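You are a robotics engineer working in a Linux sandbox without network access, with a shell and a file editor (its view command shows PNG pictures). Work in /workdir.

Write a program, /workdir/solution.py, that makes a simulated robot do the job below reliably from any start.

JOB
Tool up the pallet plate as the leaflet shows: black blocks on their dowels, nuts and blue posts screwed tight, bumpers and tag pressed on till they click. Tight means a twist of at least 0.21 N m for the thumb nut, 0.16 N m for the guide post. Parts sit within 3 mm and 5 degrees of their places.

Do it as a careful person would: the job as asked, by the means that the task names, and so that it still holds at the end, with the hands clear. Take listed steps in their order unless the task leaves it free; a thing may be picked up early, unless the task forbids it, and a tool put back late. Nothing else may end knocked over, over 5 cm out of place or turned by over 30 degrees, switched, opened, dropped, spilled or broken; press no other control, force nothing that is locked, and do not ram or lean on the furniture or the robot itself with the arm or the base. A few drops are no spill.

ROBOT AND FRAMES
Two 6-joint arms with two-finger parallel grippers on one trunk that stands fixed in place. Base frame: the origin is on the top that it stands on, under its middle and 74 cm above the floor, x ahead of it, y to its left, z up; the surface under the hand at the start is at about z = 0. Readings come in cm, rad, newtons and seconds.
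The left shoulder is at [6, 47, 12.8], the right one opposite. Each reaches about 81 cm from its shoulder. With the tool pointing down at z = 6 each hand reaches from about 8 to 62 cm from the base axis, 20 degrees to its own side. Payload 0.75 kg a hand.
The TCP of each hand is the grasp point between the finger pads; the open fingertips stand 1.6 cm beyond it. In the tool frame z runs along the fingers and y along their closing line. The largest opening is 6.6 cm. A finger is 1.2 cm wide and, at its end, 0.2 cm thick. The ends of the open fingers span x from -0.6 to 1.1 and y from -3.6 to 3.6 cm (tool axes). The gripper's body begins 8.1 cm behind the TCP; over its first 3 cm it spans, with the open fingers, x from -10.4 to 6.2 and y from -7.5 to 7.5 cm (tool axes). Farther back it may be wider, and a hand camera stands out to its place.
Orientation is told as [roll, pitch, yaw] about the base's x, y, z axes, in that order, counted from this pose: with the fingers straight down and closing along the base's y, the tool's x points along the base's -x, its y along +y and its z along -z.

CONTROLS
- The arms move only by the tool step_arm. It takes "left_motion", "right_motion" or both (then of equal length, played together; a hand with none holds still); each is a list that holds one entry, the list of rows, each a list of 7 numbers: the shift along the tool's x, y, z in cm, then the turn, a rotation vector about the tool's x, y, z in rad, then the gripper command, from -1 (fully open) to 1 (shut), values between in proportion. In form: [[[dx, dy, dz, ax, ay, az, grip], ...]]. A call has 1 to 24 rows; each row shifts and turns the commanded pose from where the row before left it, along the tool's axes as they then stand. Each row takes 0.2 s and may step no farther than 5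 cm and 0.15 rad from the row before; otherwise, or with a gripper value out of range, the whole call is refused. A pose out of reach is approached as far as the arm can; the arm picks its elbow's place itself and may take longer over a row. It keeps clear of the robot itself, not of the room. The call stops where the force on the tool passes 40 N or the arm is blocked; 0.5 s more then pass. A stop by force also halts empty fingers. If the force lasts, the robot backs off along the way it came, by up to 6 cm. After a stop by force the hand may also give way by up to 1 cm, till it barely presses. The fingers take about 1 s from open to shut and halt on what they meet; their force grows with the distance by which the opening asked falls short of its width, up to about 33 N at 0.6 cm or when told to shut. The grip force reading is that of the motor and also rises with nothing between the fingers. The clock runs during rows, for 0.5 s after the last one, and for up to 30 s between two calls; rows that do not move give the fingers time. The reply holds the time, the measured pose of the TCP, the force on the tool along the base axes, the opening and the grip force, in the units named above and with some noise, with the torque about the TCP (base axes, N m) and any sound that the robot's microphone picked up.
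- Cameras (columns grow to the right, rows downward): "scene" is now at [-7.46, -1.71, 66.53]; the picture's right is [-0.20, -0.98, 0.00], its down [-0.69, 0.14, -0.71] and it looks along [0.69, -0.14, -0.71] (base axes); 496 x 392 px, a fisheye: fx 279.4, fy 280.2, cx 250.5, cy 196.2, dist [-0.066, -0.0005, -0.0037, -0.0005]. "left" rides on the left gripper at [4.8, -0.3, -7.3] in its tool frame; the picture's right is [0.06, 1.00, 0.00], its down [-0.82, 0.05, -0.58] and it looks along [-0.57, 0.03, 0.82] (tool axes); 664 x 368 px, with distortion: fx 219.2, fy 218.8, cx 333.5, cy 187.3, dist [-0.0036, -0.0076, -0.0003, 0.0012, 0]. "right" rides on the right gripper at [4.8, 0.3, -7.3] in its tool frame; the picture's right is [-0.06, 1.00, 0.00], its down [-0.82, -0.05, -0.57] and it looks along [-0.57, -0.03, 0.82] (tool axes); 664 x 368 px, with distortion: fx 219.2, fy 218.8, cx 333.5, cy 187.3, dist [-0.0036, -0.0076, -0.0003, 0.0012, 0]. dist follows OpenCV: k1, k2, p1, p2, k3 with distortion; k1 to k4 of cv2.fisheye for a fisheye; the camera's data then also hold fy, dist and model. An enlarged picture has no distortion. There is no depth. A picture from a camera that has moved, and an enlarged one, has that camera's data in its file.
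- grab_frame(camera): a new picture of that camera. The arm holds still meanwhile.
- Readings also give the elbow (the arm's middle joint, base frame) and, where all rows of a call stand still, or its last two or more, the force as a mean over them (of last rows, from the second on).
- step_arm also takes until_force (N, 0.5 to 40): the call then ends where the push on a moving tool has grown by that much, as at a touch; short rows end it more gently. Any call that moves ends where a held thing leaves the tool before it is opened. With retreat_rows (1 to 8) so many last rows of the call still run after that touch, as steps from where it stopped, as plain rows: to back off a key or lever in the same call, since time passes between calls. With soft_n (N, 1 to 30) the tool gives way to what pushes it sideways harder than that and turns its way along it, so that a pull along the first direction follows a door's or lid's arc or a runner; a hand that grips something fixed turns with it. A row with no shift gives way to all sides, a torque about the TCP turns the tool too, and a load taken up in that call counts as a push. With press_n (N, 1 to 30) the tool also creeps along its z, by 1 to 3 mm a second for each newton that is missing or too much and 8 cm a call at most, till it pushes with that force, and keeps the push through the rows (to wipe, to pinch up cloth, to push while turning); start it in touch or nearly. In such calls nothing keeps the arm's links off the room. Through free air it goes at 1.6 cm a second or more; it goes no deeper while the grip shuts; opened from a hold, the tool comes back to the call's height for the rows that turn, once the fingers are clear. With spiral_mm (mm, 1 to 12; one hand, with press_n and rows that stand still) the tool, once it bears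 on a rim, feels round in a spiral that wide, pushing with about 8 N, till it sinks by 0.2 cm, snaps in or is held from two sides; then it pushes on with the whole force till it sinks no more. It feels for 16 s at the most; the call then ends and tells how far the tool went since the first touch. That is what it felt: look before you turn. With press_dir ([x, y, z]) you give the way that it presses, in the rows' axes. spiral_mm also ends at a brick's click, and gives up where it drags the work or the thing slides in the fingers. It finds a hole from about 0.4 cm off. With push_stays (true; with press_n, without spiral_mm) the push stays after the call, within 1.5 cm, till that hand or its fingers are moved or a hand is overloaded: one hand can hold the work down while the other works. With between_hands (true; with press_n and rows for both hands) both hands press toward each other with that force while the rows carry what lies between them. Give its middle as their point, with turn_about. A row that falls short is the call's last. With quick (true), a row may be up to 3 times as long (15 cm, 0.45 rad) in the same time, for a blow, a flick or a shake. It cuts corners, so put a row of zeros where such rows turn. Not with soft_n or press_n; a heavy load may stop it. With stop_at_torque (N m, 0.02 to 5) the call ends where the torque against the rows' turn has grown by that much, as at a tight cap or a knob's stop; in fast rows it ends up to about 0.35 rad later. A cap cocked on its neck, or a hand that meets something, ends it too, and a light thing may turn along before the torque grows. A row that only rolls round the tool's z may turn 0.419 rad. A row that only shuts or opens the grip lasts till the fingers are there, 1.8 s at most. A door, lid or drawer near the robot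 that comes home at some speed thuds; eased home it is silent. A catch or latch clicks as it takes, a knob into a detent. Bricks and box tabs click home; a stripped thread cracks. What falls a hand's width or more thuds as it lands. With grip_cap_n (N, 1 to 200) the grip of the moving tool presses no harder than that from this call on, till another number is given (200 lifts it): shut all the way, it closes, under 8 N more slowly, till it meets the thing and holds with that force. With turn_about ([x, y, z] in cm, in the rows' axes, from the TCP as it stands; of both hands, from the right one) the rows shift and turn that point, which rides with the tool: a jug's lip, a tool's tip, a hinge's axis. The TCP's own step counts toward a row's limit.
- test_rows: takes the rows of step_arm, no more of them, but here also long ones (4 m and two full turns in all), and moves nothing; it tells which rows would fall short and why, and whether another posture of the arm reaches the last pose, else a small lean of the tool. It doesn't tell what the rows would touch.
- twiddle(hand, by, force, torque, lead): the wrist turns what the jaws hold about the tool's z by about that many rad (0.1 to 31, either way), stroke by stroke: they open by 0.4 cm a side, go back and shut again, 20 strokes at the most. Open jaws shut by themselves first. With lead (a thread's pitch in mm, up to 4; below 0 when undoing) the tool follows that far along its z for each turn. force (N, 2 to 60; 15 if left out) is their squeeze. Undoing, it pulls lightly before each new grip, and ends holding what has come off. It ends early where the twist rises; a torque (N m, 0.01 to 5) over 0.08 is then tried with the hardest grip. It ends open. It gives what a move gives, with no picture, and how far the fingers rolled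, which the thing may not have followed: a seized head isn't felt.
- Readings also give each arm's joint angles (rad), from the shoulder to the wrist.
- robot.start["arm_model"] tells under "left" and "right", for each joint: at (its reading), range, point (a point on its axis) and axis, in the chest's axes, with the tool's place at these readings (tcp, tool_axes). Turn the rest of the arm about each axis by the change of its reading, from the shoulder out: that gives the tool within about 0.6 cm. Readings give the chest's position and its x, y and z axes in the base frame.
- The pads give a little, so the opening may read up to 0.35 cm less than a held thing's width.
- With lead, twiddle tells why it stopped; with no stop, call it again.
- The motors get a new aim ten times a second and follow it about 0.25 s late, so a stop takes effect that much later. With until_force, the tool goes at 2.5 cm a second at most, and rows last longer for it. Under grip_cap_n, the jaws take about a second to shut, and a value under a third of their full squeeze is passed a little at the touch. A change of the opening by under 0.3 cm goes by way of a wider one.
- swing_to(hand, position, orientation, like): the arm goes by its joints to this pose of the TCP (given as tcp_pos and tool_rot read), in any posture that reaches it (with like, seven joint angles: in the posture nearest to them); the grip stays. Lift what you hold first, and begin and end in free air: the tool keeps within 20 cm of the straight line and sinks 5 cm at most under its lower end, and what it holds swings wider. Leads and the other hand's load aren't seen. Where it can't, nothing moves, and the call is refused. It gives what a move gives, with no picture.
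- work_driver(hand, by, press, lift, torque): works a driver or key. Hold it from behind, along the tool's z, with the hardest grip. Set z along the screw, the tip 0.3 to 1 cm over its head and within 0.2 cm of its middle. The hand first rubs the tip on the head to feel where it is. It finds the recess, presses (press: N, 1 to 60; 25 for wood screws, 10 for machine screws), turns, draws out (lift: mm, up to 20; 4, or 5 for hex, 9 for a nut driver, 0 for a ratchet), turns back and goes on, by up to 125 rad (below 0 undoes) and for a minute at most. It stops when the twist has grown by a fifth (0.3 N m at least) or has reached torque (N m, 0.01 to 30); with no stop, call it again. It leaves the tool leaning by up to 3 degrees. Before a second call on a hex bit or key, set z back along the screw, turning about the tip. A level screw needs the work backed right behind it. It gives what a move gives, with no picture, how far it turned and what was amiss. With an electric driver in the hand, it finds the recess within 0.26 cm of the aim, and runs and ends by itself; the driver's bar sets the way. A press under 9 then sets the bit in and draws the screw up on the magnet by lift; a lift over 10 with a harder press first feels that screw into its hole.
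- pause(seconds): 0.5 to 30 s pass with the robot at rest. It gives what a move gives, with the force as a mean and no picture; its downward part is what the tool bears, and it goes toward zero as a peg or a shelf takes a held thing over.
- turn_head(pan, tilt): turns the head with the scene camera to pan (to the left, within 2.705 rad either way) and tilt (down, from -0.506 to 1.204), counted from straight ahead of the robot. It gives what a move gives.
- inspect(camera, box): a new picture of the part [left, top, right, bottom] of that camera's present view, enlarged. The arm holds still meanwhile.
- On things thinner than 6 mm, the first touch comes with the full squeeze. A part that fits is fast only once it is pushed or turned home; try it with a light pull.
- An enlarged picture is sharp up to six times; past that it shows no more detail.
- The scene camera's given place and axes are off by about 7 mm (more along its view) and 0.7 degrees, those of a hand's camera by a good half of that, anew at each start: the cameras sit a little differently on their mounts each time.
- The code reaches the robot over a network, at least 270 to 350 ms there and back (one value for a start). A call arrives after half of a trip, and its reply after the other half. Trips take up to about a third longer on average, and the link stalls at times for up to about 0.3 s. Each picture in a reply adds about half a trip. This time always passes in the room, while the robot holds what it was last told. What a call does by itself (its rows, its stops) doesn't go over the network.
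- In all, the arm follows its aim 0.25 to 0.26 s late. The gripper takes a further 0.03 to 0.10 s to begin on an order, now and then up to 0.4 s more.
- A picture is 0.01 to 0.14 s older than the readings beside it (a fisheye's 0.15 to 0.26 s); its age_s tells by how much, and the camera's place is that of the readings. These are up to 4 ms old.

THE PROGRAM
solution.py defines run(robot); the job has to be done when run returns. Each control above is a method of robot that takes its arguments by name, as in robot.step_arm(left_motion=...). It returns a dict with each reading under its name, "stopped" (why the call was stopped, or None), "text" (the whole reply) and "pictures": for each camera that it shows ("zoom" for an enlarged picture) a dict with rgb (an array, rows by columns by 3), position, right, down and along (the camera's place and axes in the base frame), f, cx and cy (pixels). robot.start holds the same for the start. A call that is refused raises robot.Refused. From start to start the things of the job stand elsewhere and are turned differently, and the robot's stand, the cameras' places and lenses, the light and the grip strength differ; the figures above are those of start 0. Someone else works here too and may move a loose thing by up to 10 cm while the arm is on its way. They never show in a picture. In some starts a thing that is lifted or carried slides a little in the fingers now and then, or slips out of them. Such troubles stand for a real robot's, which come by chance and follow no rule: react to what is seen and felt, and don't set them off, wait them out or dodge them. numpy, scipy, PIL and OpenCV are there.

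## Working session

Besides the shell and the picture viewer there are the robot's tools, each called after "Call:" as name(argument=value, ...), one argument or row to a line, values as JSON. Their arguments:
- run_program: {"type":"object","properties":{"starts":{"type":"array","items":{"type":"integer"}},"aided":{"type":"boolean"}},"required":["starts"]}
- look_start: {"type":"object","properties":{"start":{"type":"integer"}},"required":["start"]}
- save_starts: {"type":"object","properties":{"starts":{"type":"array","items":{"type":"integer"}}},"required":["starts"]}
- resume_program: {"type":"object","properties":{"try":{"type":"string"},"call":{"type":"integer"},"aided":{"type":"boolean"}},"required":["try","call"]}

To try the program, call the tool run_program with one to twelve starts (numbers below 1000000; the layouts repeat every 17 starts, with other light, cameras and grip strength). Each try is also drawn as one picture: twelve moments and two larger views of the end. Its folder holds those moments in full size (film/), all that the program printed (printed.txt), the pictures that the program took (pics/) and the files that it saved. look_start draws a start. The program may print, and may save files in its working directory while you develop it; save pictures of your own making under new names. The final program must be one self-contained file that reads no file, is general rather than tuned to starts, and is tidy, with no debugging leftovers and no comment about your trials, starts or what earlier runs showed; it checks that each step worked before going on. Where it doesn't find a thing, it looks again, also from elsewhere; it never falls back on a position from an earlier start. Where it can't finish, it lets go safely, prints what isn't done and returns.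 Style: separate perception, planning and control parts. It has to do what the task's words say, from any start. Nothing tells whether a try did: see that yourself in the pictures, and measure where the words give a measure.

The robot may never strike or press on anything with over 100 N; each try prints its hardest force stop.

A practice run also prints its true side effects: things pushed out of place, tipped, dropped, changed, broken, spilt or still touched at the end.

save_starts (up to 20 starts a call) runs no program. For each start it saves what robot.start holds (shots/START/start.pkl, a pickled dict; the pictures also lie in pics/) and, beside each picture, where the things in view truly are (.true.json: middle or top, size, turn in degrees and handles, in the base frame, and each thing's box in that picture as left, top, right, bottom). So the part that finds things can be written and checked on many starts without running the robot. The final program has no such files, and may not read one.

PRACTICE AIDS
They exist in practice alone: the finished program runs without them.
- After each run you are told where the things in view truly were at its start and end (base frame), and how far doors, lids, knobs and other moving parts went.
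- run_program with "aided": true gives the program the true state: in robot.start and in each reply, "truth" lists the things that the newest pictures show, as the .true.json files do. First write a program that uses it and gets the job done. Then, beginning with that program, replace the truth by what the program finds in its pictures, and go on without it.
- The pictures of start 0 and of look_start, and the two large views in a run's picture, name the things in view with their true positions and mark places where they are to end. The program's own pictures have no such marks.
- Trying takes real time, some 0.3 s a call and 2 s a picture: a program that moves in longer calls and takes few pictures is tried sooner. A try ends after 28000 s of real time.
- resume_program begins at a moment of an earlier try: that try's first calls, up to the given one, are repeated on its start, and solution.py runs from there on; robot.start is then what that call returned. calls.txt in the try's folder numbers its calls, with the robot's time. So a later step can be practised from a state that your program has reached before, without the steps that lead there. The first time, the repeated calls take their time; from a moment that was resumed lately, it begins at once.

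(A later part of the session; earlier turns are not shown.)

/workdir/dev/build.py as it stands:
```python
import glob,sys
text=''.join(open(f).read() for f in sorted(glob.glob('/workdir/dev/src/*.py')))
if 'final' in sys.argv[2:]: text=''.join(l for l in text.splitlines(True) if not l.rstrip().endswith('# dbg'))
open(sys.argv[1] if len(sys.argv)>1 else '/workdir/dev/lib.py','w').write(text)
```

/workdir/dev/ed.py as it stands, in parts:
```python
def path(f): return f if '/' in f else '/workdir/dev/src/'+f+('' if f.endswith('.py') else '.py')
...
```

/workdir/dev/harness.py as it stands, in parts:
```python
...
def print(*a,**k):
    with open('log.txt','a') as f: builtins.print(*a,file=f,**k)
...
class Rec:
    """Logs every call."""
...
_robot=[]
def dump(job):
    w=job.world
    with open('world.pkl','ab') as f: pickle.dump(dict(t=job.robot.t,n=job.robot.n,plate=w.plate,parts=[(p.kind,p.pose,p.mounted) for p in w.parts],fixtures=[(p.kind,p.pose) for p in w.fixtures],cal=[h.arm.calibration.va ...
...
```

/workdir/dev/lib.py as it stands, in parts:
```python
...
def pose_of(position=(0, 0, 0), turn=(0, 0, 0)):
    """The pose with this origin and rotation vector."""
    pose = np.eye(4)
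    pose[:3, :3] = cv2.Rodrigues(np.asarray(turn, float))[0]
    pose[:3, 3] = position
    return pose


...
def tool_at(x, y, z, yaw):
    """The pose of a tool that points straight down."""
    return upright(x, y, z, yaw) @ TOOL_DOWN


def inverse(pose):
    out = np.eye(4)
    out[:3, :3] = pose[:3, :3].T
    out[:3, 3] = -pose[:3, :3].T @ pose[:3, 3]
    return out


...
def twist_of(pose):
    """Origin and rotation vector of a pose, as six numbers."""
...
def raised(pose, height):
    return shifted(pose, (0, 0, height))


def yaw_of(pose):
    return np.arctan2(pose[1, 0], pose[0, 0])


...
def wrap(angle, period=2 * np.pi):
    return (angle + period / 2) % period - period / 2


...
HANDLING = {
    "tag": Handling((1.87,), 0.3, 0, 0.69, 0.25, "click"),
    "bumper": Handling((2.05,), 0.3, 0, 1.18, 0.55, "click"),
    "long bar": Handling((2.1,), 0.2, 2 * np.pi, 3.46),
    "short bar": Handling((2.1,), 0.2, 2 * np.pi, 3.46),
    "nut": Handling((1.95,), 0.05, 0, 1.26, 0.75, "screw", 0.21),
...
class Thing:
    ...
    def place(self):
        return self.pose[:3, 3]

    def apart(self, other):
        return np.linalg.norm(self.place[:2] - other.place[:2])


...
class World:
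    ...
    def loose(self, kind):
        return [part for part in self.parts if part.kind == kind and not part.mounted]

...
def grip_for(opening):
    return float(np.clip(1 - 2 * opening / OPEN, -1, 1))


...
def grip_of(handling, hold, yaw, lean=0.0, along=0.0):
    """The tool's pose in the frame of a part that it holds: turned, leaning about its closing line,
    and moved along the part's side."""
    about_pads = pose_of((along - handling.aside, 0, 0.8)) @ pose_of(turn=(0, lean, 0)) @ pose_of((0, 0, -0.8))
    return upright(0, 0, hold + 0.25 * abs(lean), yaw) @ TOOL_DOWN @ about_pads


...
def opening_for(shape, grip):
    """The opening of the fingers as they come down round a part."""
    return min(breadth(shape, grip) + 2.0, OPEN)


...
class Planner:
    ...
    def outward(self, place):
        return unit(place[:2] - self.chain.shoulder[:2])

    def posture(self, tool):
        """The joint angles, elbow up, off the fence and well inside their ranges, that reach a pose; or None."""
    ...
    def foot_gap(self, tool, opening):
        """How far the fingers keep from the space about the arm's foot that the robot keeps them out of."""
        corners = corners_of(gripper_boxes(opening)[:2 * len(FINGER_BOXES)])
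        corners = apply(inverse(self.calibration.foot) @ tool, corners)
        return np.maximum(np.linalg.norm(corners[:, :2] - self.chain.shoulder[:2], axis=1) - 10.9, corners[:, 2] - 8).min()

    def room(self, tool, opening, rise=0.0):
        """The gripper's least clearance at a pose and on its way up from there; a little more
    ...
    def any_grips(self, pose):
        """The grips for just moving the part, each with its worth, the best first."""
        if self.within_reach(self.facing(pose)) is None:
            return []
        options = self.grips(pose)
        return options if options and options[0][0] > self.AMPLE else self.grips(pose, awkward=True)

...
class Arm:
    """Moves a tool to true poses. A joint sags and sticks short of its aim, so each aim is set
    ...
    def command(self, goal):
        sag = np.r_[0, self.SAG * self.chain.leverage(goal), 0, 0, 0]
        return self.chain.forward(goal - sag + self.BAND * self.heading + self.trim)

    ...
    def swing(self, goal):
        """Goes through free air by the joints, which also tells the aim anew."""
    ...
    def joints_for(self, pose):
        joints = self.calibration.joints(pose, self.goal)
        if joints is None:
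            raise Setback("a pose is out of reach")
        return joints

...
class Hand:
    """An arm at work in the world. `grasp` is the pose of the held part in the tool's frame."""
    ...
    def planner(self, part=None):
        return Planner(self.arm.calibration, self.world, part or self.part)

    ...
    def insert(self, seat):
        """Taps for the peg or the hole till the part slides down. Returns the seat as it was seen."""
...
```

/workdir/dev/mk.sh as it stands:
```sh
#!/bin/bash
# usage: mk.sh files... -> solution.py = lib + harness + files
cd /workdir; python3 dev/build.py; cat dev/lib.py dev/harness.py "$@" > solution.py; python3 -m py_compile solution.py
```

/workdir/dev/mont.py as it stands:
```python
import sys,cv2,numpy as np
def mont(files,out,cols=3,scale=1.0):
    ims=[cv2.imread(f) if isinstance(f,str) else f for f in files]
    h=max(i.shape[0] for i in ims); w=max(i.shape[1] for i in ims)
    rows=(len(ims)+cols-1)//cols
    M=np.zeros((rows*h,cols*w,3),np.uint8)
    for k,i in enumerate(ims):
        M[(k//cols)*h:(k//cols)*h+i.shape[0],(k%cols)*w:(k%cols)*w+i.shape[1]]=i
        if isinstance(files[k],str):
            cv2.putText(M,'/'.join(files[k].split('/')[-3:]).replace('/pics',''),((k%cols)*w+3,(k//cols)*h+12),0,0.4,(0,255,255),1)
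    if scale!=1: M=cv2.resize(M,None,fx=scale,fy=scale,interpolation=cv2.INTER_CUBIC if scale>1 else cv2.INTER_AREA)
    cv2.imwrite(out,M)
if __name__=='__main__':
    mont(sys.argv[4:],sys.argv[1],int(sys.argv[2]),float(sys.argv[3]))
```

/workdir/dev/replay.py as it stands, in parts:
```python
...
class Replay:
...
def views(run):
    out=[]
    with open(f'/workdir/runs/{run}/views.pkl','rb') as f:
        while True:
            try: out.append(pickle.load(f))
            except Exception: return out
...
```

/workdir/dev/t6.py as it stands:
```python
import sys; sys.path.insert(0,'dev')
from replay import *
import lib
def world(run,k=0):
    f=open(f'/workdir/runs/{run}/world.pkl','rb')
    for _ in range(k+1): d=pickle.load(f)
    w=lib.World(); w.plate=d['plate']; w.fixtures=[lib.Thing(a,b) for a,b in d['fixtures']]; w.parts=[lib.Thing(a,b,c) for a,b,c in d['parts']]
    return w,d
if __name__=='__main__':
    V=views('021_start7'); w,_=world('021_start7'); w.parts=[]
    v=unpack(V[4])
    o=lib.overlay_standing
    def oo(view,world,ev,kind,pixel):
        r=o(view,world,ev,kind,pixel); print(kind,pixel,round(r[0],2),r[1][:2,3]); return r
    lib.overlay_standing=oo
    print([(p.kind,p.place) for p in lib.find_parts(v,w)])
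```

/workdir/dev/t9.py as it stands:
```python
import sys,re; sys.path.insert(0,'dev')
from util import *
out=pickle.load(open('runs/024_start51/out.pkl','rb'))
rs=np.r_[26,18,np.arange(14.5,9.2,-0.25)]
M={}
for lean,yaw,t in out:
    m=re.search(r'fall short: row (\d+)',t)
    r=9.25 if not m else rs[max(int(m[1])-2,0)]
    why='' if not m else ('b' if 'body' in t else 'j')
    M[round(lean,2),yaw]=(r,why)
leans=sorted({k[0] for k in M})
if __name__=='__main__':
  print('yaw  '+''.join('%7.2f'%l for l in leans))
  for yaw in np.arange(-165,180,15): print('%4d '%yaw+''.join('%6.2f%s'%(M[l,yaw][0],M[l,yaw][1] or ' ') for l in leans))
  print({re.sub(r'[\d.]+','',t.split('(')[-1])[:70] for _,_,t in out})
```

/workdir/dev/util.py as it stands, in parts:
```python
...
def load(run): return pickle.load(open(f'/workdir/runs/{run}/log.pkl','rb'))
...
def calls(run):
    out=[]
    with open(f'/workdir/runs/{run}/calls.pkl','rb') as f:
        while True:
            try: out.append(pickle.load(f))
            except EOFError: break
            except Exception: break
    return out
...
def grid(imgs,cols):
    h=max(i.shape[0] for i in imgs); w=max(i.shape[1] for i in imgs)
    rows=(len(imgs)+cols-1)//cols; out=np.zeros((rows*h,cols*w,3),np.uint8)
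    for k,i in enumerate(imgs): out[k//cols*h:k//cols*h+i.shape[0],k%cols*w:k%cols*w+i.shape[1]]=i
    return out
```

```bash
cd /workdir; python3 dev/t9.py; cat > dev/t10.py <<'E'
import sys; sys.path.insert(0,'dev')
from t6 import *
from lib import *
class R:
    def __init__(s,run): s.start=Replay(run).start
def setup(run,k):
    w,d=world(run,k); r=R(run)
    hands=[Hand(Arm(r,n),w) for n in ('left','right')]
    for h,v,j in zip(hands,d['cal'],d['joints']): h.arm.calibration.values=v; h.arm.joints=h.arm.goal=j
    return w,d,hands
if __name__=='__main__':
    w,d,hands=setup('023_start38',5)
    b=w.loose('bumper')[0]; h=hands[1]; p=h.planner(b); print(b.place, np.linalg.norm(b.place[:2]-p.chain.shoulder[:2]), h.arm.calibration.values)
    out=p.outward(b.place); bearing=np.arctan2(out[1],out[0]); print('bearing',bearing)
    for yaw in (-15,0,15,30,165,180,195):
        for lean in (0.3,0.45,0.6,0.75,0.9):
            l=lean*(1 if abs(yaw)<90 else -1)
            g=grip_of(b.handling,2.05,np.radians(yaw)+bearing-yaw_of(b.pose),l); t=b.pose@g; op=opening_for(b.shape,g)
            print(yaw,l,'foot',round(p.foot_gap(t,op),2),'room',round(p.room(t,op,6),2),round(p.room(t,op,0),2),'post',p.posture(t), p.posture(raised(t,3.5)) is not None)
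    for wv,g in p.any_grips(b.pose)[:12]:
        t=b.pose@g; print(round(wv,2), round(np.degrees(wrap(np.arctan2(-g[0,1],g[1,1])+yaw_of(b.pose)-bearing))), round(np.arccos(-g[2,2]),2))
E
python3 dev/t10.py; sed -n 174,222p runs/023_start38/log.txt | cut -c1-220
```

```text
yaw    -0.90  -0.75  -0.60  -0.45  -0.30  -0.15  -0.00   0.15   0.30   0.45   0.60   0.75   0.90
-165  12.25j 10.75b 11.00b 11.25b 12.00b 13.00b 18.00b 26.00b 26.00b 26.00b 26.00b 26.00b 26.00b
-150  11.50b 12.00b 12.00b 12.50b 13.25b 14.25b 18.00b 18.00b 26.00b 26.00b 26.00b 26.00b 26.00b
-135  12.50b 12.75b 13.25b 13.75b 14.50b 18.00b 18.00b 18.00b 26.00b 26.00b 26.00b 26.00b 26.00b
-120  13.50b 13.75b 14.25b 14.50b 18.00b 18.00b 18.00b 18.00b 26.00b 26.00b 26.00b 26.00b 26.00b
-105  14.50b 18.00b 18.00b 18.00b 18.00b 18.00b 18.00b 18.00b 18.00b 26.00b 26.00b 26.00b 26.00b
 -90  18.00b 18.00b 18.00b 18.00b 18.00b 18.00b 18.00b 18.00b 18.00b 18.00b 18.00b 18.00b 18.00b
 -75  26.00b 26.00b 26.00b 18.00b 18.00b 18.00b 18.00b 18.00b 18.00b 18.00b 18.00b 18.00b 18.00b
 -60  26.00b 26.00b 26.00b 26.00b 26.00b 18.00b 18.00b 18.00b 18.00b 18.00b 18.00b 18.00b 18.00b
 -45  26.00b 26.00b 26.00b 26.00b 26.00b 18.00b 18.00b 18.00b 18.00b 18.00b 14.25b 14.00b 13.50b
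 -30  26.00b 26.00b 26.00b 26.00b 18.00b 18.00b 18.00b 18.00b 14.25b 13.25b 13.00b 12.75b 12.50b
 -15  26.00b 26.00b 26.00b 26.00b 26.00b 18.00b 18.00b 13.75b 12.50b 12.25b 12.00b 11.75b 11.50b
   0  26.00j 26.00j 26.00b 26.00b 26.00b 18.00b 13.25b 12.50b 11.50b 11.25b 11.00b 10.75b 10.75b
  15  26.00b 26.00b 26.00b 26.00b 26.00b 18.00b 13.25b 12.25b 11.50b 11.00b 10.75b 10.50b 10.25b
  30  26.00b 26.00b 26.00b 26.00b 26.00b 18.00b 18.00b 13.75b 13.00b 12.00b 11.75b 11.50b 11.25b
  45  26.00b 26.00b 26.00b 26.00b 18.00b 18.00b 18.00b 18.00b 14.25b 13.50b 12.75b 12.50b 12.25b
  60  26.00b 26.00b 26.00b 26.00b 26.00b 18.00b 18.00b 18.00b 18.00b 14.50b 14.00b 13.50b 13.25b
  75  26.00b 26.00b 26.00b 26.00b 18.00b 18.00b 18.00b 18.00b 18.00b 18.00b 18.00b 18.00b 14.50b
  90  18.00b 26.00b 18.00b 18.00b 18.00b 18.00b 18.00b 18.00b 18.00b 18.00b 18.00b 18.00b 18.00b
 105  18.00b 18.00b 18.00b 18.00b 18.00b 18.00b 18.00b 18.00b 18.00b 26.00b 26.00b 26.00b 26.00b
 120  18.00b 18.00b 18.00b 18.00b 18.00b 18.00b 18.00b 18.00b 18.00b 26.00b 26.00b 26.00b 26.00b
 135  14.00b 14.25b 14.50b 18.00b 18.00b 18.00b 18.00b 18.00b 26.00b 26.00b 26.00b 26.00b 26.00b
 150  13.00b 13.25b 13.50b 13.75b 18.00b 18.00b 18.00b 18.00b 26.00b 26.00b 26.00b 26.00b 26.00b
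 165  26.00j 26.00j 26.00j 26.00j 26.00j 26.00j 26.00j 26.00j 26.00j 26.00j 26.00j 26.00j 26.00b
{"row : the arm can't take that pose from this posture; short by  cm and", "row : the arm would meet the robot's body; short by  cm and  rad; no c", ' is at the shoulder); short by  cm and  rad; no clear posture reaches '}
[ 11.991 -36.585  -0.126] 12.02346343563487 [-0.001 -0.008  0.001  0.024 -0.028 -0.023  0.419  0.01  -0.6    0.005  0.003  0.002  0.071 -0.207 -0.031  0.001  0.001 -0.012  0.005 -0.001]
bearing 1.0492338385316984
-15 0.3 foot 0.1 room 1.09 1.09 post [ 0.959 -0.227  2.643  0.029  1.062  0.147] True
-15 0.45 foot 0.22 room 1.1 1.1 post [ 0.938 -0.095  2.563  0.041  1.16   0.119] True
-15 0.6 foot 0.2 room 0.94 0.94 post [0.923 0.032 2.485 0.048 1.26  0.099] True
-15 0.75 foot 0.21 room 0.8 0.8 post [0.912 0.156 2.411 0.053 1.36  0.086] True
-15 0.9 foot 0.25 room -0.87 -0.87 post [0.904 0.276 2.341 0.057 1.459 0.076] True
0 0.3 foot 0.54 room 1.42 1.42 post [ 1.048 -0.223  2.639 -0.03   1.064  0.012] True
0 0.45 foot 0.69 room 1.29 1.29 post [ 1.05  -0.091  2.557 -0.031  1.164  0.014] True
0 0.6 foot 0.67 room -0.6 -0.6 post [ 1.051  0.037  2.479 -0.032  1.264  0.016] True
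0 0.75 foot 0.68 room -1.47 -1.47 post [ 1.052  0.161  2.404 -0.032  1.365  0.017] True
0 0.9 foot 0.72 room -1.71 -1.71 post [ 1.053  0.281  2.334 -0.032  1.465  0.018] True
15 0.3 foot -0.03 room 1.34 1.34 post [ 1.137 -0.229  2.645 -0.089  1.061 -0.123] True
15 0.45 foot 0.1 room 1.28 1.28 post [ 1.162 -0.097  2.565 -0.103  1.159 -0.091] True
15 0.6 foot 0.08 room -0.57 -0.57 post [ 1.18   0.031  2.487 -0.111  1.258 -0.068] True
15 0.75 foot 0.09 room -1.95 -1.95 post [ 1.193  0.155  2.414 -0.117  1.358 -0.052] True
15 0.9 foot 0.13 room -3.08 -3.08 post [ 1.202  0.275  2.344 -0.121  1.457 -0.04 ] True
30 0.3 foot -1.24 room 1.24 1.24 post [ 1.224 -0.244  2.659 -0.148  1.051 -0.26 ] True
30 0.45 foot -0.49 room 1.29 1.29 post [ 1.273 -0.114  2.584 -0.175  1.146 -0.195] True
30 0.6 foot -0.51 room -0.14 -0.14 post [ 1.308  0.014  2.511 -0.191  1.242 -0.15 ] True
30 0.75 foot -0.5 room -0.14 -0.14 post [ 1.333  0.139  2.44  -0.202  1.339 -0.118] True
30 0.9 foot -0.46 room -0.87 -0.87 post [ 1.352  0.26   2.373 -0.21   1.436 -0.094] True
165 -0.3 foot -0.12 room -0.67 -0.47 post None False
165 -0.45 foot 0.25 room 1.03 1.1 post None False
165 -0.6 foot 0.18 room 1.08 1.08 post None False
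165 -0.75 foot 0.12 room 1.08 1.08 post None False
165 -0.9 foot 0.08 room 0.87 0.87 post None False
180 -0.3 foot 0.32 room -0.57 -0.57 post None False
180 -0.45 foot 0.72 room 1.13 1.13 post None False
180 -0.6 foot 0.65 room 1.35 1.35 post None False
180 -0.75 foot 0.59 room 1.32 1.32 post None False
180 -0.9 foot 0.56 room 0.61 0.61 post None False
195 -0.3 foot -0.24 room -0.57 -0.22 post None False
195 -0.45 foot 0.13 room 0.44 0.44 post None False
195 -0.6 foot 0.06 room 1.34 1.34 post None False
195 -0.75 foot 0.0 room 1.34 1.34 post None False
195 -0.9 foot -0.03 room 0.28 0.28 post None False
0.41 0 0.3
0.33 0 0.45
0.13 -15 0.3
0.11 0 0.15
0.07 15 0.3
0.03 -15 0.45
-0.03 15 0.45
-0.16 -15 0.6
-0.34 -15 0.75
-0.45 -15 0.15
-0.55 -30 0.45
-0.58 15 0.15
== bumper [ 21.375 -12.73    1.2  ] t 465.9
     track bumper 0.81 [ 0.  -0.1]
     track low block 0.85 [ 0.  -0.1]
  #52 measure bumper score 0.90 n 164 moved [ 0.4  0.8 -1.3] [ 0.1 -0.1 -0. ]
   [288 test_rows t=None]  right hand would fall short: row 4, 5, 6, 7, 8, 9, 10, 11 (row 4: the arm would meet the robot's body; short by 0.4 cm and 0.017 rad; another posture of the arm reaches the last pose)
   [289 test_rows t=None]  right hand would fall short: row 5, 6, 7, 8, 9, 10, 11 (row 5: the arm would meet the robot's body; short by 1.2 cm and 0.07 rad; another posture of the arm reaches the last pose)
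   [290 test_rows t=None]  right hand would fall short: row 4, 5, 6, 7, 8, 9, 10, 11 (row 4: the arm would meet the robot's body; short by 0.5 cm and 0.035 rad; no clear posture reaches the last pose from here; it does w
   [291 test_rows t=None]  right hand would fall short: row 5, 6, 7, 8, 9, 10, 11 (row 5: the arm would meet the robot's body; short by 1.2 cm and 0.07 rad; no clear posture reaches the last pose from here; it does with 
   [292 test_rows t=None]  right hand would fall short: row 4, 5, 6, 7, 8, 9, 10, 11 (row 4: the arm would meet the robot's body; short by 0.7 cm and 0.017 rad; no clear posture reaches the last pose from here; it does w
   [293 test_rows t=None]  right hand would fall short: row 4, 5, 6, 7, 8, 9, 10, 11 (row 4: the arm would meet the robot's body; short by 0.8 cm and 0.035 rad; another posture of the arm reaches the last pose)
   [294 test_rows t=None]  right hand would fall short: row 4, 5, 6, 7, 8, 9, 10, 11 (row 4: the arm would meet the robot's body; short by 0.4 cm and 0.035 rad; another posture of the arm reaches the last pose)
   [295 test_rows t=None]  right hand would fall short: row 5, 6, 7, 8, 9, 10, 11 (row 5: the arm would meet the robot's body; short by 1.2 cm and 0.087 rad; another posture of the arm reaches the last pose)
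   [296 test_rows t=None]  right hand would fall short: row 5, 6, 7, 8, 9, 10, 11 (row 5: the arm would meet the robot's body; short by 1.0 cm and 0.087 rad; another posture of the arm reaches the last pose)
A setback: it is harder to get at than it seemed.
     track bumper 0.88 [-0.1 -0.2]
  #54 measure bumper score 0.86 n 163 moved [ 0.1  0.  -0.4] [ 0. -0.  0.]
   [300 test_rows t=None]  right hand would fall short: row 4, 5, 6, 7, 8, 9, 10, 11 (row 4: the arm would meet the robot's body; short by 0.7 cm and 0.035 rad; no clear posture reaches the last pose from here; it does w
   [301 test_rows t=None]  right hand would fall short: row 4, 5, 6, 7, 8, 9, 10, 11 (row 4: the arm would meet the robot's body; short by 0.9 cm and 0.035 rad; no clear posture reaches the last pose from here; it does w
   [302 test_rows t=None]  right hand would fall short: row 7, 8, 9, 10, 11 (row 7: the arm would meet the robot's body; short by 0.6 cm and 0.122 rad; no clear posture reaches the last pose from here; it does with the t
   [303 test_rows t=None]  right hand would fall short: row 4, 5, 6, 7, 8, 9, 10, 11 (row 4: the arm would meet the robot's body; short by 0.7 cm and 0.07 rad; no clear posture reaches the last pose from here; it does wi
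   [304 test_rows t=None]  right hand would fall short: row 4, 5, 6, 7, 8, 9, 10, 11 (row 4: the arm would meet the robot's body; short by 0.2 cm and 0.105 rad; no clear posture reaches the last pose from here)
   [305 test_rows t=None]  right hand would fall short: row 4, 5, 6, 7, 8, 9, 10, 11 (row 4: the arm would meet the robot's body; short by 0.6 cm and 0.035 rad; no clear posture reaches the last pose from here; it does w
   [306 test_rows t=None]  right hand would fall short: row 7, 8, 9, 10, 11 (row 7: the arm would meet the robot's body; short by 0.5 cm and 0.105 rad; another posture of the arm reaches the last pose)
A setback: it is harder to get at than it seemed.
     track bumper 0.83 [0. 0.]
  #56 measure bumper score 0.80 n 170 moved [0.3 0.2 0.8] [-0.1 -0.   0. ]
   [310 test_rows t=None]  right hand would fall short: row 3, 4, 5, 6, 7, 8, 9, 10, 11 (row 3: the arm would meet the robot's body; short by 0.3 cm and 0.122 rad; no clear posture reaches the last pose from here; it doe
   [311 test_rows t=None]  right hand would fall short: row 6, 7, 8, 9, 10, 11 (row 6: the arm would meet the robot's body; short by 0.8 cm and 0.052 rad; no clear posture reaches the last pose from here; it does with th
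   [312 test_rows t=None]  right hand would fall short: row 5, 6, 7, 8, 9, 10, 11 (row 5: the arm would meet the robot's body; short by 0.2 cm and 0.105 rad; another posture of the arm reaches the last pose)
A setback: it is harder to get at than it seemed.
   clear way
     track tall block 0.8 [0.1 0.5]
  #58 measure tall block score 0.71 n 311 moved [-0.2  0.1  0.8] [ 0.4 -0.3 -0.1]
   [317 test_rows t=None]  every row is in reach
   plan right tall block [ 26.4 -39.1   0.1] 2.03 2.03 [0.  0.  7.2 0.  0.  0. ] barred 0
  #59 measure tall block score 0.63 n 328 moved [-0.8 -0.9  0.6] [ 0.5  0.1 -0.1]
      sink [-1.1 -0.5  5.6] [-0.6 -0.2  3.1] [ 0.5 -0.7  0.6] [ 0.6 -0.  -0.4] F 4.2 t 533.1
  #60 held tall block score 0.52 n 282 moved [-0.3 -0.3  0.5] [ 0.6 -0.2  0.1]
     grasp [0.073 0.03  7.041] [ 0.4 -0. ] 3.54
  #61 held tall block score 0.58 n 288 moved [-0.   0.2 -0.3] [ 0.1 -0.  -0.3]
     grasp [0.068 0.008 7.068] [0.4 0. ] 3.54
      sink [ 0.8 -2.9 13.9] [-0.   0.3 10.4] [-0.2  0.7  8.6] [0.3 0.4 6.6] F 10.4 t 553.6
     track bumper 0.85 [-0.1  0. ]
  #63 measure bumper score 0.86 n 163 moved [ 0.3  0.4 -0.8] [ 0.  -0.1 -0. ]
   [341 test_rows t=None]  right hand would fall short: row 6, 7, 8, 9, 10, 11 (row 6: the arm would meet the robot's body; short by 0.8 cm and 0.07 rad; no clear posture reaches the last pose from here)
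   [342 test_rows t=None]  right hand would fall short: row 6, 7, 8, 9, 10, 11 (row 6: the arm would meet the robot's body; short by 0.9 cm and 0.087 rad; no clear posture reaches the last pose from here)
   [343 test_rows t=None]  right hand would fall short: row 6, 7, 8, 9, 10, 11 (row 6: the arm would meet the robot's body; short by 0.9 cm and 0.105 rad; no clear posture reaches the last pose from here)
A setback: it is harder to get at than it seemed.
   clear way
```

```bash
cd /workdir; cat > dev/t11.py <<'E'
import sys; sys.path.insert(0,'dev')
from t10 import *
w,d,hands=setup('023_start38',8)
b=w.loose('bumper')[0]; h=hands[1]; p=h.planner(b); a=h.arm
out=p.outward(b.place); bearing=np.arctan2(out[1],out[0]); print(b.place,[(q.kind,q.place.round()) for q in w.parts if not q.mounted and q.apart(b)<25])
for yaw in (0,15):
    for l in (0.3,0.45,0.6,0.75,0.9):
        g=grip_of(b.handling,2.05,np.radians(yaw)+bearing-yaw_of(b.pose),l); t=b.pose@g; op=opening_for(b.shape,g)
        c=a.command(p.posture(t)); part=c@inverse(g)
        print(yaw,l,'room',round(p.room(t,op,6),2),'cmd r',np.linalg.norm(part[:2,3]-(6,-47)).round(2),'z',part[2,3].round(2),'tilt',np.degrees(twist_of(inverse(t)@c)[3:]).round(1))
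E
python3 dev/t11.py; python3 - <<'E'
import json,glob,pickle,sys
sys.path.insert(0,'/workdir/dev')
from util import *
import itertools
for run in sorted(glob.glob('/workdir/runs/01[78]_start*'),key=lambda r:int(r.split('start')[1])):
    try:
        c=calls(run.split('/')[-1]); t=c[0][2].get('truth'); 
        seen={}
        for cc in c:
            t=cc[2].get('truth') or []
            t=t['things'] if isinstance(t,dict) else t
            for x in t:
                m=x.get('middle') or x.get('top')
                seen[(x['name'],round(m[0]),round(m[1]))]=min(np.hypot(m[0]-6,m[1]-s) for s in (47,-47))
        print(run[-8:],int(run.split('start')[1])%17,[(k[0][-10:],k[1:],round(v,1)) for k,v in seen.items() if v<16.5])
    except Exception as e: print(run,e)
E
```

```text
[ 11.974 -36.651  -0.169] [('tall block', array([  1., -18.,   0.])), ('bumper', array([ 12., -37.,  -0.])), ('low block', array([ 17., -22.,   0.]))]
0 0.3 room 1.38 cmd r 12.09 z 0.12 tilt [ 1.5  1.5 -0.1]
0 0.45 room 1.26 cmd r 12.15 z 0.2 tilt [1.7 1.4 0.1]
0 0.6 room -0.6 cmd r 12.2 z 0.27 tilt [1.8 1.3 0.3]
0 0.75 room -1.43 cmd r 12.26 z 0.33 tilt [1.9 1.2 0.5]
0 0.9 room -1.67 cmd r 12.32 z 0.39 tilt [2.  1.1 0.7]
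15 0.3 room 1.32 cmd r 12.15 z 0.14 tilt [ 1.3  1.7 -0.1]
15 0.45 room 1.23 cmd r 12.24 z 0.21 tilt [1.5 1.6 0.1]
15 0.6 room -0.63 cmd r 12.31 z 0.29 tilt [1.7 1.4 0.3]
15 0.75 room -1.98 cmd r 12.38 z 0.35 tilt [1.8 1.3 0.5]
15 0.9 room -3.1 cmd r 12.45 z 0.41 tilt [1.9 1.2 0.7]
/workdir/runs/017_start17 'NoneType' object is not subscriptable
/workdir/runs/017_start18 'NoneType' object is not subscriptable
/workdir/runs/017_start19 'NoneType' object is not subscriptable
/workdir/runs/017_start20 'NoneType' object is not subscriptable
/workdir/runs/017_start21 'NoneType' object is not subscriptable
/workdir/runs/017_start22 'NoneType' object is not subscriptable
/workdir/runs/017_start23 'NoneType' object is not subscriptable
/workdir/runs/017_start24 'NoneType' object is not subscriptable
/workdir/runs/017_start25 'NoneType' object is not subscriptable
/workdir/runs/018_start26 'NoneType' object is not subscriptable
/workdir/runs/018_start27 'NoneType' object is not subscriptable
/workdir/runs/018_start28 'NoneType' object is not subscriptable
/workdir/runs/018_start29 'NoneType' object is not subscriptable
/workdir/runs/018_start30 'NoneType' object is not subscriptable
/workdir/runs/018_start31 'NoneType' object is not subscriptable
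/workdir/runs/018_start32 'NoneType' object is not subscriptable
/workdir/runs/018_start33 'NoneType' object is not subscriptable
```

```bash
cd /workdir; cat > dev/e15.py <<'E'
def run(robot):
    robot=Rec(robot,False); _robot.append(robot); a=Arm(robot,'right'); a.swing(a.joints_for(tool_at(22,-20,12,1.05))); out=[]
    bearing=1.05
    for lean in (0,0.3,0.45,0.6,0.75):
        for yaw in (0,15,90,200):
            if yaw==90 and lean not in (0,0.45): continue
            for z in (0,1.5,3,4.5,6,9,12,16):
                g=grip_of(HANDLING['bumper'],2.05,np.radians(yaw),lean*(1 if yaw<100 else -1))
                def P(r): return pose_of((6,-47,z),(0,0,bearing))@pose_of((r,0,0))@g
                poses=[a.aim,P(28)]+[P(r) for r in np.r_[22,20,18,17,16,np.arange(15.5,7.4,-0.5)]]
                rows=[[*map(float,twist_of(inverse(p)@q)),grip_for(4.0)] for p,q in zip(poses,poses[1:])]
                r=robot.test_rows(right_motion=[rows])
                out.append((lean,yaw,z,r['text']))
    pickle.dump(out,open('out.pkl','wb'))
E
dev/mk.sh dev/e15.py; python3 - <<'E'
import sys,glob; sys.path.insert(0,'/workdir/dev')
from replay import *
for run in sorted(glob.glob('/workdir/runs/01[78]_start*'),key=lambda r:int(r.split('start')[1])):
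    seen={}
    for c in calls(run.split('/')[-1]):
        t=c[2].get('truth') or []
        t=t['things'] if isinstance(t,dict) else t
        for x in t:
            m=x.get('middle') or x.get('top') or x.get('middle_cm')
            if m is None: 
                if not seen: print(x); seen[0]=99
                continue
            seen[(x['name'],round(m[0]),round(m[1]))]=min(np.hypot(m[0]-6,m[1]-s) for s in (47,-47))
    break
E
```

```text
{'name': 'long nest bar', 'centre': [11.1, -3.2, 1.1], 'size': [4.4, 14.8, 2.2], 'yaw': -165.0, 'tilt': 0, 'foot_top_z': [0.0, 2.2]}
```

Call:
run_program(
  starts=[38],
  aided=true,
)

```text
start 38: the program ran to its end; ended at 52 s after 137 calls; force stops 0; side effects: none; picture: runs/025_start38/film.png
truly, at the start (base frame, cm): long nest bar middle [22.1, 35.2, 1.1], turned 0.0 degrees; locating pin middle [47.2, 40.0, 2.2], turned 149.0 degrees; low stop block middle [9.7, -1.4, 1.8], turned -167.0 degrees; short nest bar middle [23.5, 51.2, 1.1], turned -122.0 degrees; locating pin middle [47.6, 35.7, 2.2], turned -56.0 degrees; low stop block middle [17.0, -21.6, 1.8], turned 55.0 degrees; tall rest block middle [26.2, -39.0, 4.8], turned 92.0 degrees; thumb nut middle [43.2, 25.5, 0.8], turned -156.0 degrees; thumb nut middle [33.1, 54.6, 0.8], turned 135.0 degrees; guide post middle [37.5, -20.4, 7.7], turned -90.0 degrees; guide post middle [37.5, -27.6, 7.7], turned -90.0 degrees; corner bumper middle [44.2, -32.9, 1.0], turned 93.0 degrees; corner bumper middle [20.0, -31.9, 1.0], turned -138.0 degrees; corner bumper middle [24.6, -26.2, 1.0], turned 126.0 degrees; corner bumper middle [11.9, -36.5, 1.0], turned -12.0 degrees; data tag middle [42.1, 50.7, 0.6], turned 29.0 degrees
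truly, at the end (base frame, cm): long nest bar middle [22.1, 35.2, 1.1], turned 0.0 degrees; locating pin middle [47.2, 40.0, 2.2], turned 149.0 degrees; low stop block middle [9.7, -1.4, 1.8], turned -167.0 degrees; short nest bar middle [23.5, 51.2, 1.1], turned -122.0 degrees; locating pin middle [47.6, 35.7, 2.2], turned -56.0 degrees; low stop block middle [17.0, -21.6, 1.8], turned 55.0 degrees; tall rest block middle [26.2, -39.0, 4.8], turned 92.0 degrees; thumb nut middle [43.2, 25.5, 0.8], turned -156.0 degrees; thumb nut middle [33.1, 54.6, 0.8], turned 135.0 degrees; guide post middle [37.5, -20.4, 7.7], turned -90.0 degrees; guide post middle [37.5, -27.6, 7.7], turned -90.0 degrees; corner bumper middle [44.2, -32.9, 1.0], turned 93.0 degrees; corner bumper middle [20.0, -31.9, 1.0], turned -138.0 degrees; corner bumper middle [24.6, -26.2, 1.0], turned 126.0 degrees; corner bumper middle [11.9, -36.5, 1.0], turned -12.0 degrees; data tag middle [42.1, 50.7, 0.6], turned 29.0 degrees
```

```bash
cd /workdir; cat > dev/t12.py <<'E'
import sys,re; sys.path.insert(0,'dev')
from util import *
out=pickle.load(open('runs/025_start38/out.pkl','rb'))
rs=np.r_[28,22,20,18,17,16,np.arange(15.5,7.4,-0.5)]
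M={}
for lean,yaw,z,t in out:
    m=re.search(r'fall short: row (\d+)',t)
    r=7.5 if not m else rs[max(int(m[1])-2,0)]
    M[lean,yaw,z]=(r,'' if not m else ('b' if 'body' in t else 'j'))
zs=sorted({k[2] for k in M})
if __name__=='__main__':
  print('lean yaw '+''.join('%7.1f'%z for z in zs))
  for l,y in sorted({k[:2] for k in M},key=lambda k:(k[1],k[0])): print('%4.2f %3d '%(l,y)+''.join('%6.1f%s'%(M[l,y,z][0],M[l,y,z][1] or ' ') for z in zs))
E
python3 dev/t12.py;  python3 - <<'E'
import sys,glob; sys.path.insert(0,'/workdir/dev')
from replay import *
for run in sorted(glob.glob('/workdir/runs/01[78]_start*'),key=lambda r:int(r.split('start')[1])):
    seen={}
    for c in calls(run.split('/')[-1]):
        t=c[2].get('truth') or []
        t=t['things'] if isinstance(t,dict) else t
        for x in t:
            m=x.get('centre')
            if m: seen[(x['name'],round(m[0]),round(m[1]))]=min(np.hypot(m[0]-6,m[1]-s) for s in (47,-47))
    print(int(run.split('start')[1])%17,[(k[0][-10:],k[1:],round(float(v),1)) for k,v in seen.items() if v<17])
E
```

```text
lean yaw     0.0    1.5    3.0    4.5    6.0    9.0   12.0   16.0
0.00   0   13.5b  13.5b  12.5b  12.5b  12.0b   7.5    7.5    7.5 
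0.30   0   11.5b  12.0b  12.0b  12.0b  12.0b   7.5    7.5    7.5 
0.45   0   11.5b  12.0b  12.0b  12.0b  12.0b   7.5    7.5    7.5 
0.60   0   11.0b  11.5b  12.0b  12.0b  12.0b   7.5    7.5    7.5 
0.75   0   11.0b  12.0b  12.0b  12.0b  12.0b   7.5    7.5    7.5 
0.00  15   13.5b  13.5b  12.5b  12.0b  11.5b   8.0b   7.5    7.5 
0.30  15   11.5b  11.5b  11.5b  11.5b  11.5b   8.0b   7.5    7.5 
0.45  15   11.0b  11.0b  11.5b  11.5b  11.5b   8.0b   7.5    7.5 
0.60  15   11.0b  11.0b  11.5b  11.5b  11.5b   8.0b   7.5    7.5 
0.75  15   10.5b  11.0b  11.5b  11.5b  11.5b   8.0b   7.5    7.5 
0.00  90   18.0b  17.0b  17.0b  16.0b  15.5b  10.5b   7.5    7.5 
0.45  90   17.0b  17.0b  16.0b  15.5b  15.0b  10.5b  10.0b   7.5 
0.00 200   15.5b  14.5b  14.0b  13.0b  12.5b   8.0b   7.5    7.5 
0.30 200   12.5b  12.5b  12.5b  12.0b  12.0b   8.5b   7.5    7.5 
0.45 200   12.0b  12.0b  12.0b  12.0b  12.0b   8.0b   7.5    7.5 
0.60 200   11.5b  11.5b  12.0b  12.0b  12.0b   8.5b   7.5    7.5 
0.75 200   11.0b  11.5b  12.0b  12.0b  12.0b   8.5b   7.5    7.5 
0 [('cating pin', (12, 35), 13.7), ('stop block', (20, -52), 14.6)]
1 [('rest block', (20, -41), 15.3), ('data tag', (19, 38), 16.0)]
2 [('stop block', (14, -34), 15.4)]
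3 [('ner bumper', (19, -42), 13.8)]
4 [('ner bumper', (12, -36), 12.0)]
5 [('t nest bar', (16, 35), 16.2)]
6 []
7 [('rest block', (4, -31), 15.8), ('data tag', (16, 38), 13.6)]
8 [('thumb nut', (11, 36), 12.4), ('ner bumper', (6, -30), 16.7)]
9 [('stop block', (9, -34), 13.4), ('ner bumper', (16, -38), 13.5), ('data tag', (16, 38), 13.6)]
10 [('ner bumper', (23, -49), 16.9)]
11 [('g nest bar', (6, 30), 16.7), ('cating pin', (22, 51), 16.1), ('thumb nut', (21, 45), 15.1), ('ner bumper', (14, -37), 13.0)]
12 [('ner bumper', (18, -43), 12.3), ('ner bumper', (20, -39), 16.4)]
13 [('cating pin', (22, 47), 15.5), ('ner bumper', (13, -32), 16.2)]
14 [('thumb nut', (19, 40), 14.7), ('ner bumper', (20, -48), 14.2)]
15 [('ner bumper', (19, -45), 13.5)]
16 [('stop block', (21, -46), 14.6)]
```

```bash
cd /workdir; cat dev/e13.py; python3 - <<'E'
import sys; sys.path.insert(0,'dev')
from replay import *
import collections
for s in (4,5,6,7,9,11,15,16):
    V=views(f'022_start{s}')
    print(s,collections.Counter(' '.join(v['name'].split()[:2]) for v in V if v['name'].startswith('drop')))
v=[v for v in V if v['name'].startswith('drop near')][0]
print(v.keys(),v['name'],v['truth'][:3],v['f'])
E
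```

```text
def run(robot):
    robot=Rec(robot); _robot.append(robot); c0=_time.process_time()
    g=np.random.default_rng(int(abs(robot.start['right_tcp_pos'][0]*1000+robot.start['left_tcp_pos'][1]*777)))
    job=Job(robot); _robot.append(job); w=job.world
    job.persist(job.prepare,2); dump(job)
    order=sorted(STEPS,key=lambda s:{'low block':0,'tall block':1,'post':2,'pin':3}.get(s[0],4+g.random()))
    for kind,place in order:
        seat=w.plate@place; print('==',kind,robot.t); got=[]
        try:
            if not job.persist(lambda: got.append(job.fetch(kind,seat)),3):
                for p in w.loose(kind)[:1]: p.mounted=True
                continue
            h=got[0]; arm=h.arm; part=h.part; pl=h.planner()
            m=pl.mounting(inverse(h.grasp),seat)[1]
            goal=h.holding_at(raised(m,part.handling.entry+2.2))
            path=paced([arm.wanted,*pl.way(arm.goal,pl.posture(goal),arm.opening,(part.shape,h.grasp))],3.0)
            k=int(g.integers(1,len(path)-1)); arm.add_path(path[:k]); arm.grip=grip_for(min(h.width+1.5,OPEN)); arm.add_path(path[k:k+1]); arm.add_rest(3); arm.run()
            foot=h.held[:3,3]; h.withdraw(); arm.set_opening(OPEN)
            job.use(None); v=job.head.look((*foot[:2],0),40); keep('drop head '+kind,v)
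            T=[t for t in truth_list(robot.last) if KINDS.get(t['name'])==kind]
            known=[p.place[:2] for p in w.parts if p.kind==kind and p is not part]
            T=[t for t in T if all(np.linalg.norm(np.array(t['centre'][:2])-q)>2.5 for q in known)]
            t=min(T,key=lambda t:np.linalg.norm(np.array(t['centre'][:2])-foot[:2]),default=None)
            print('DROP',kind,'from',foot.round(1),'level',w.level(foot),'->',t and (t['centre'],t['tilt'],t['yaw'],t['foot_top_z']))
            part.mounted=True
            if t is None: continue
            c=np.array(t['centre']); part.pose=upright(c[0],c[1],w.level(c),np.radians(t['yaw'])+np.pi/2*('bar' in kind))
            if t['tilt']>3:
                part.pose=upright(c[0],c[1],t['foot_top_z'][1]-part.shape.height)
                keep('drop close '+kind,job.head.look((*c[:2],c[2]),22))
                f=yaw_of(h.planner().facing(pose_of(c))@TOOL_DOWN)
                for dy in (0,1.6,-1.6):
                    h.travel(h.planner().lookout(np.r_[c[:2],0],f+dy,15),OPEN); arm.settle()
                    keep('drop wide '+kind,arm.look(Hand.WIDE))
                    r=max(part.shape.radius,part.shape.height/2)+2.5
                    keep('drop near '+kind,arm.look(points=c+r*np.array([[1,1,0],[-1,1,0],[1,-1,0],[-1,-1,0]])))
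                if kind=='post': w.fixtures+=[Thing('snag',upright(c[0]+a,c[1]+b,t['foot_top_z'][1]-2)) for a in (-5,0,5) for b in (-5,0,5)]
            dump(job)
        except Setback as e: print('setback',e)
        except Exception: print(traceback.format_exc())
    print('END',robot.t,'cpu',round(_time.process_time()-c0))
4 Counter({'drop wide': 21, 'drop near': 21, 'drop head': 15, 'drop close': 7})
5 Counter({'drop wide': 39, 'drop near': 39, 'drop head': 15, 'drop close': 13})
6 Counter({'drop wide': 18, 'drop near': 18, 'drop head': 15, 'drop close': 6})
7 Counter({'drop wide': 18, 'drop near': 18, 'drop head': 14, 'drop close': 6})
9 Counter({'drop wide': 24, 'drop near': 24, 'drop head': 15, 'drop close': 8})
11 Counter({'drop wide': 30, 'drop near': 30, 'drop head': 15, 'drop close': 10})
15 Counter({'drop wide': 18, 'drop near': 18, 'drop head': 16, 'drop close': 6})
16 Counter({'drop wide': 18, 'drop near': 18, 'drop head': 14, 'drop close': 6})
dict_keys(['name', 'rgb', 'f', 'centre', 'pose', 'blind', 'truth', 'plate']) drop near tall block [{'name': 'long nest bar', 'centre': [43.0, 15.1, 1.1], 'size': [4.4, 14.8, 2.2], 'yaw': 178.0, 'tilt': 0, 'foot_top_z': [0.0, 2.2]}, {'name': 'low stop block', 'centre': [25.5, -43.8, 1.8], 'size': [4.8, 2.4, 3.6], 'yaw': -102.0, 'tilt': 0, 'foot_top_z': [0.0, 3.6]}, {'name': 'short nest bar', 'centre': [14.5, 30.4, 1.1], 'size': [4.4, 11.6, 2.2], 'yaw': 49.0, 'tilt': 0, 'foot_top_z': [0.0, 2.2]}] 382.4
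```

```bash
cd /workdir; python3 - <<'E'
import sys; sys.path.insert(0,'dev')
from replay import *
import re,ast
imgs={}
for s in (4,5,6,7,9,11,15,16):
    V=views(f'022_start{s}')
    D=[l for l in open(f'runs/022_start{s}/log.txt') if l.startswith('DROP')]
    i=-1; n=0
    for v in V:
        if v['name'].startswith('drop head'): i+=1; n=0
        if v['name'].startswith('drop near'):
            kind=v['name'][10:]; t=ast.literal_eval(D[i].split('->')[1].strip())
            if n==0:
                im=cv2.imdecode(v['rgb'],1)[:,:,::-1]; im=np.ascontiguousarray(cv2.resize(im[:,147:517],(200,200),interpolation=cv2.INTER_AREA))
                cv2.putText(im,f'{s}.{i} {t[1]} z{t[3]}',(2,12),0,0.42,(0,255,255),1,cv2.LINE_AA)
                imgs.setdefault(kind,[]).append(im)
            n+=1
print({k:len(v) for k,v in imgs.items()})
cv2.imwrite('view/d1.png',grid(imgs['tag']+imgs['bumper']+imgs['nut']+imgs['pin'],8))
cv2.imwrite('view/d2.png',grid(sum([v for k,v in imgs.items() if k not in('tag','bumper','nut','pin')],[]),8))
E
```

```text
{'low block': 8, 'tall block': 6, 'post': 8, 'pin': 12, 'bumper': 14, 'long bar': 3, 'short bar': 3, 'nut': 4, 'tag': 4}
```

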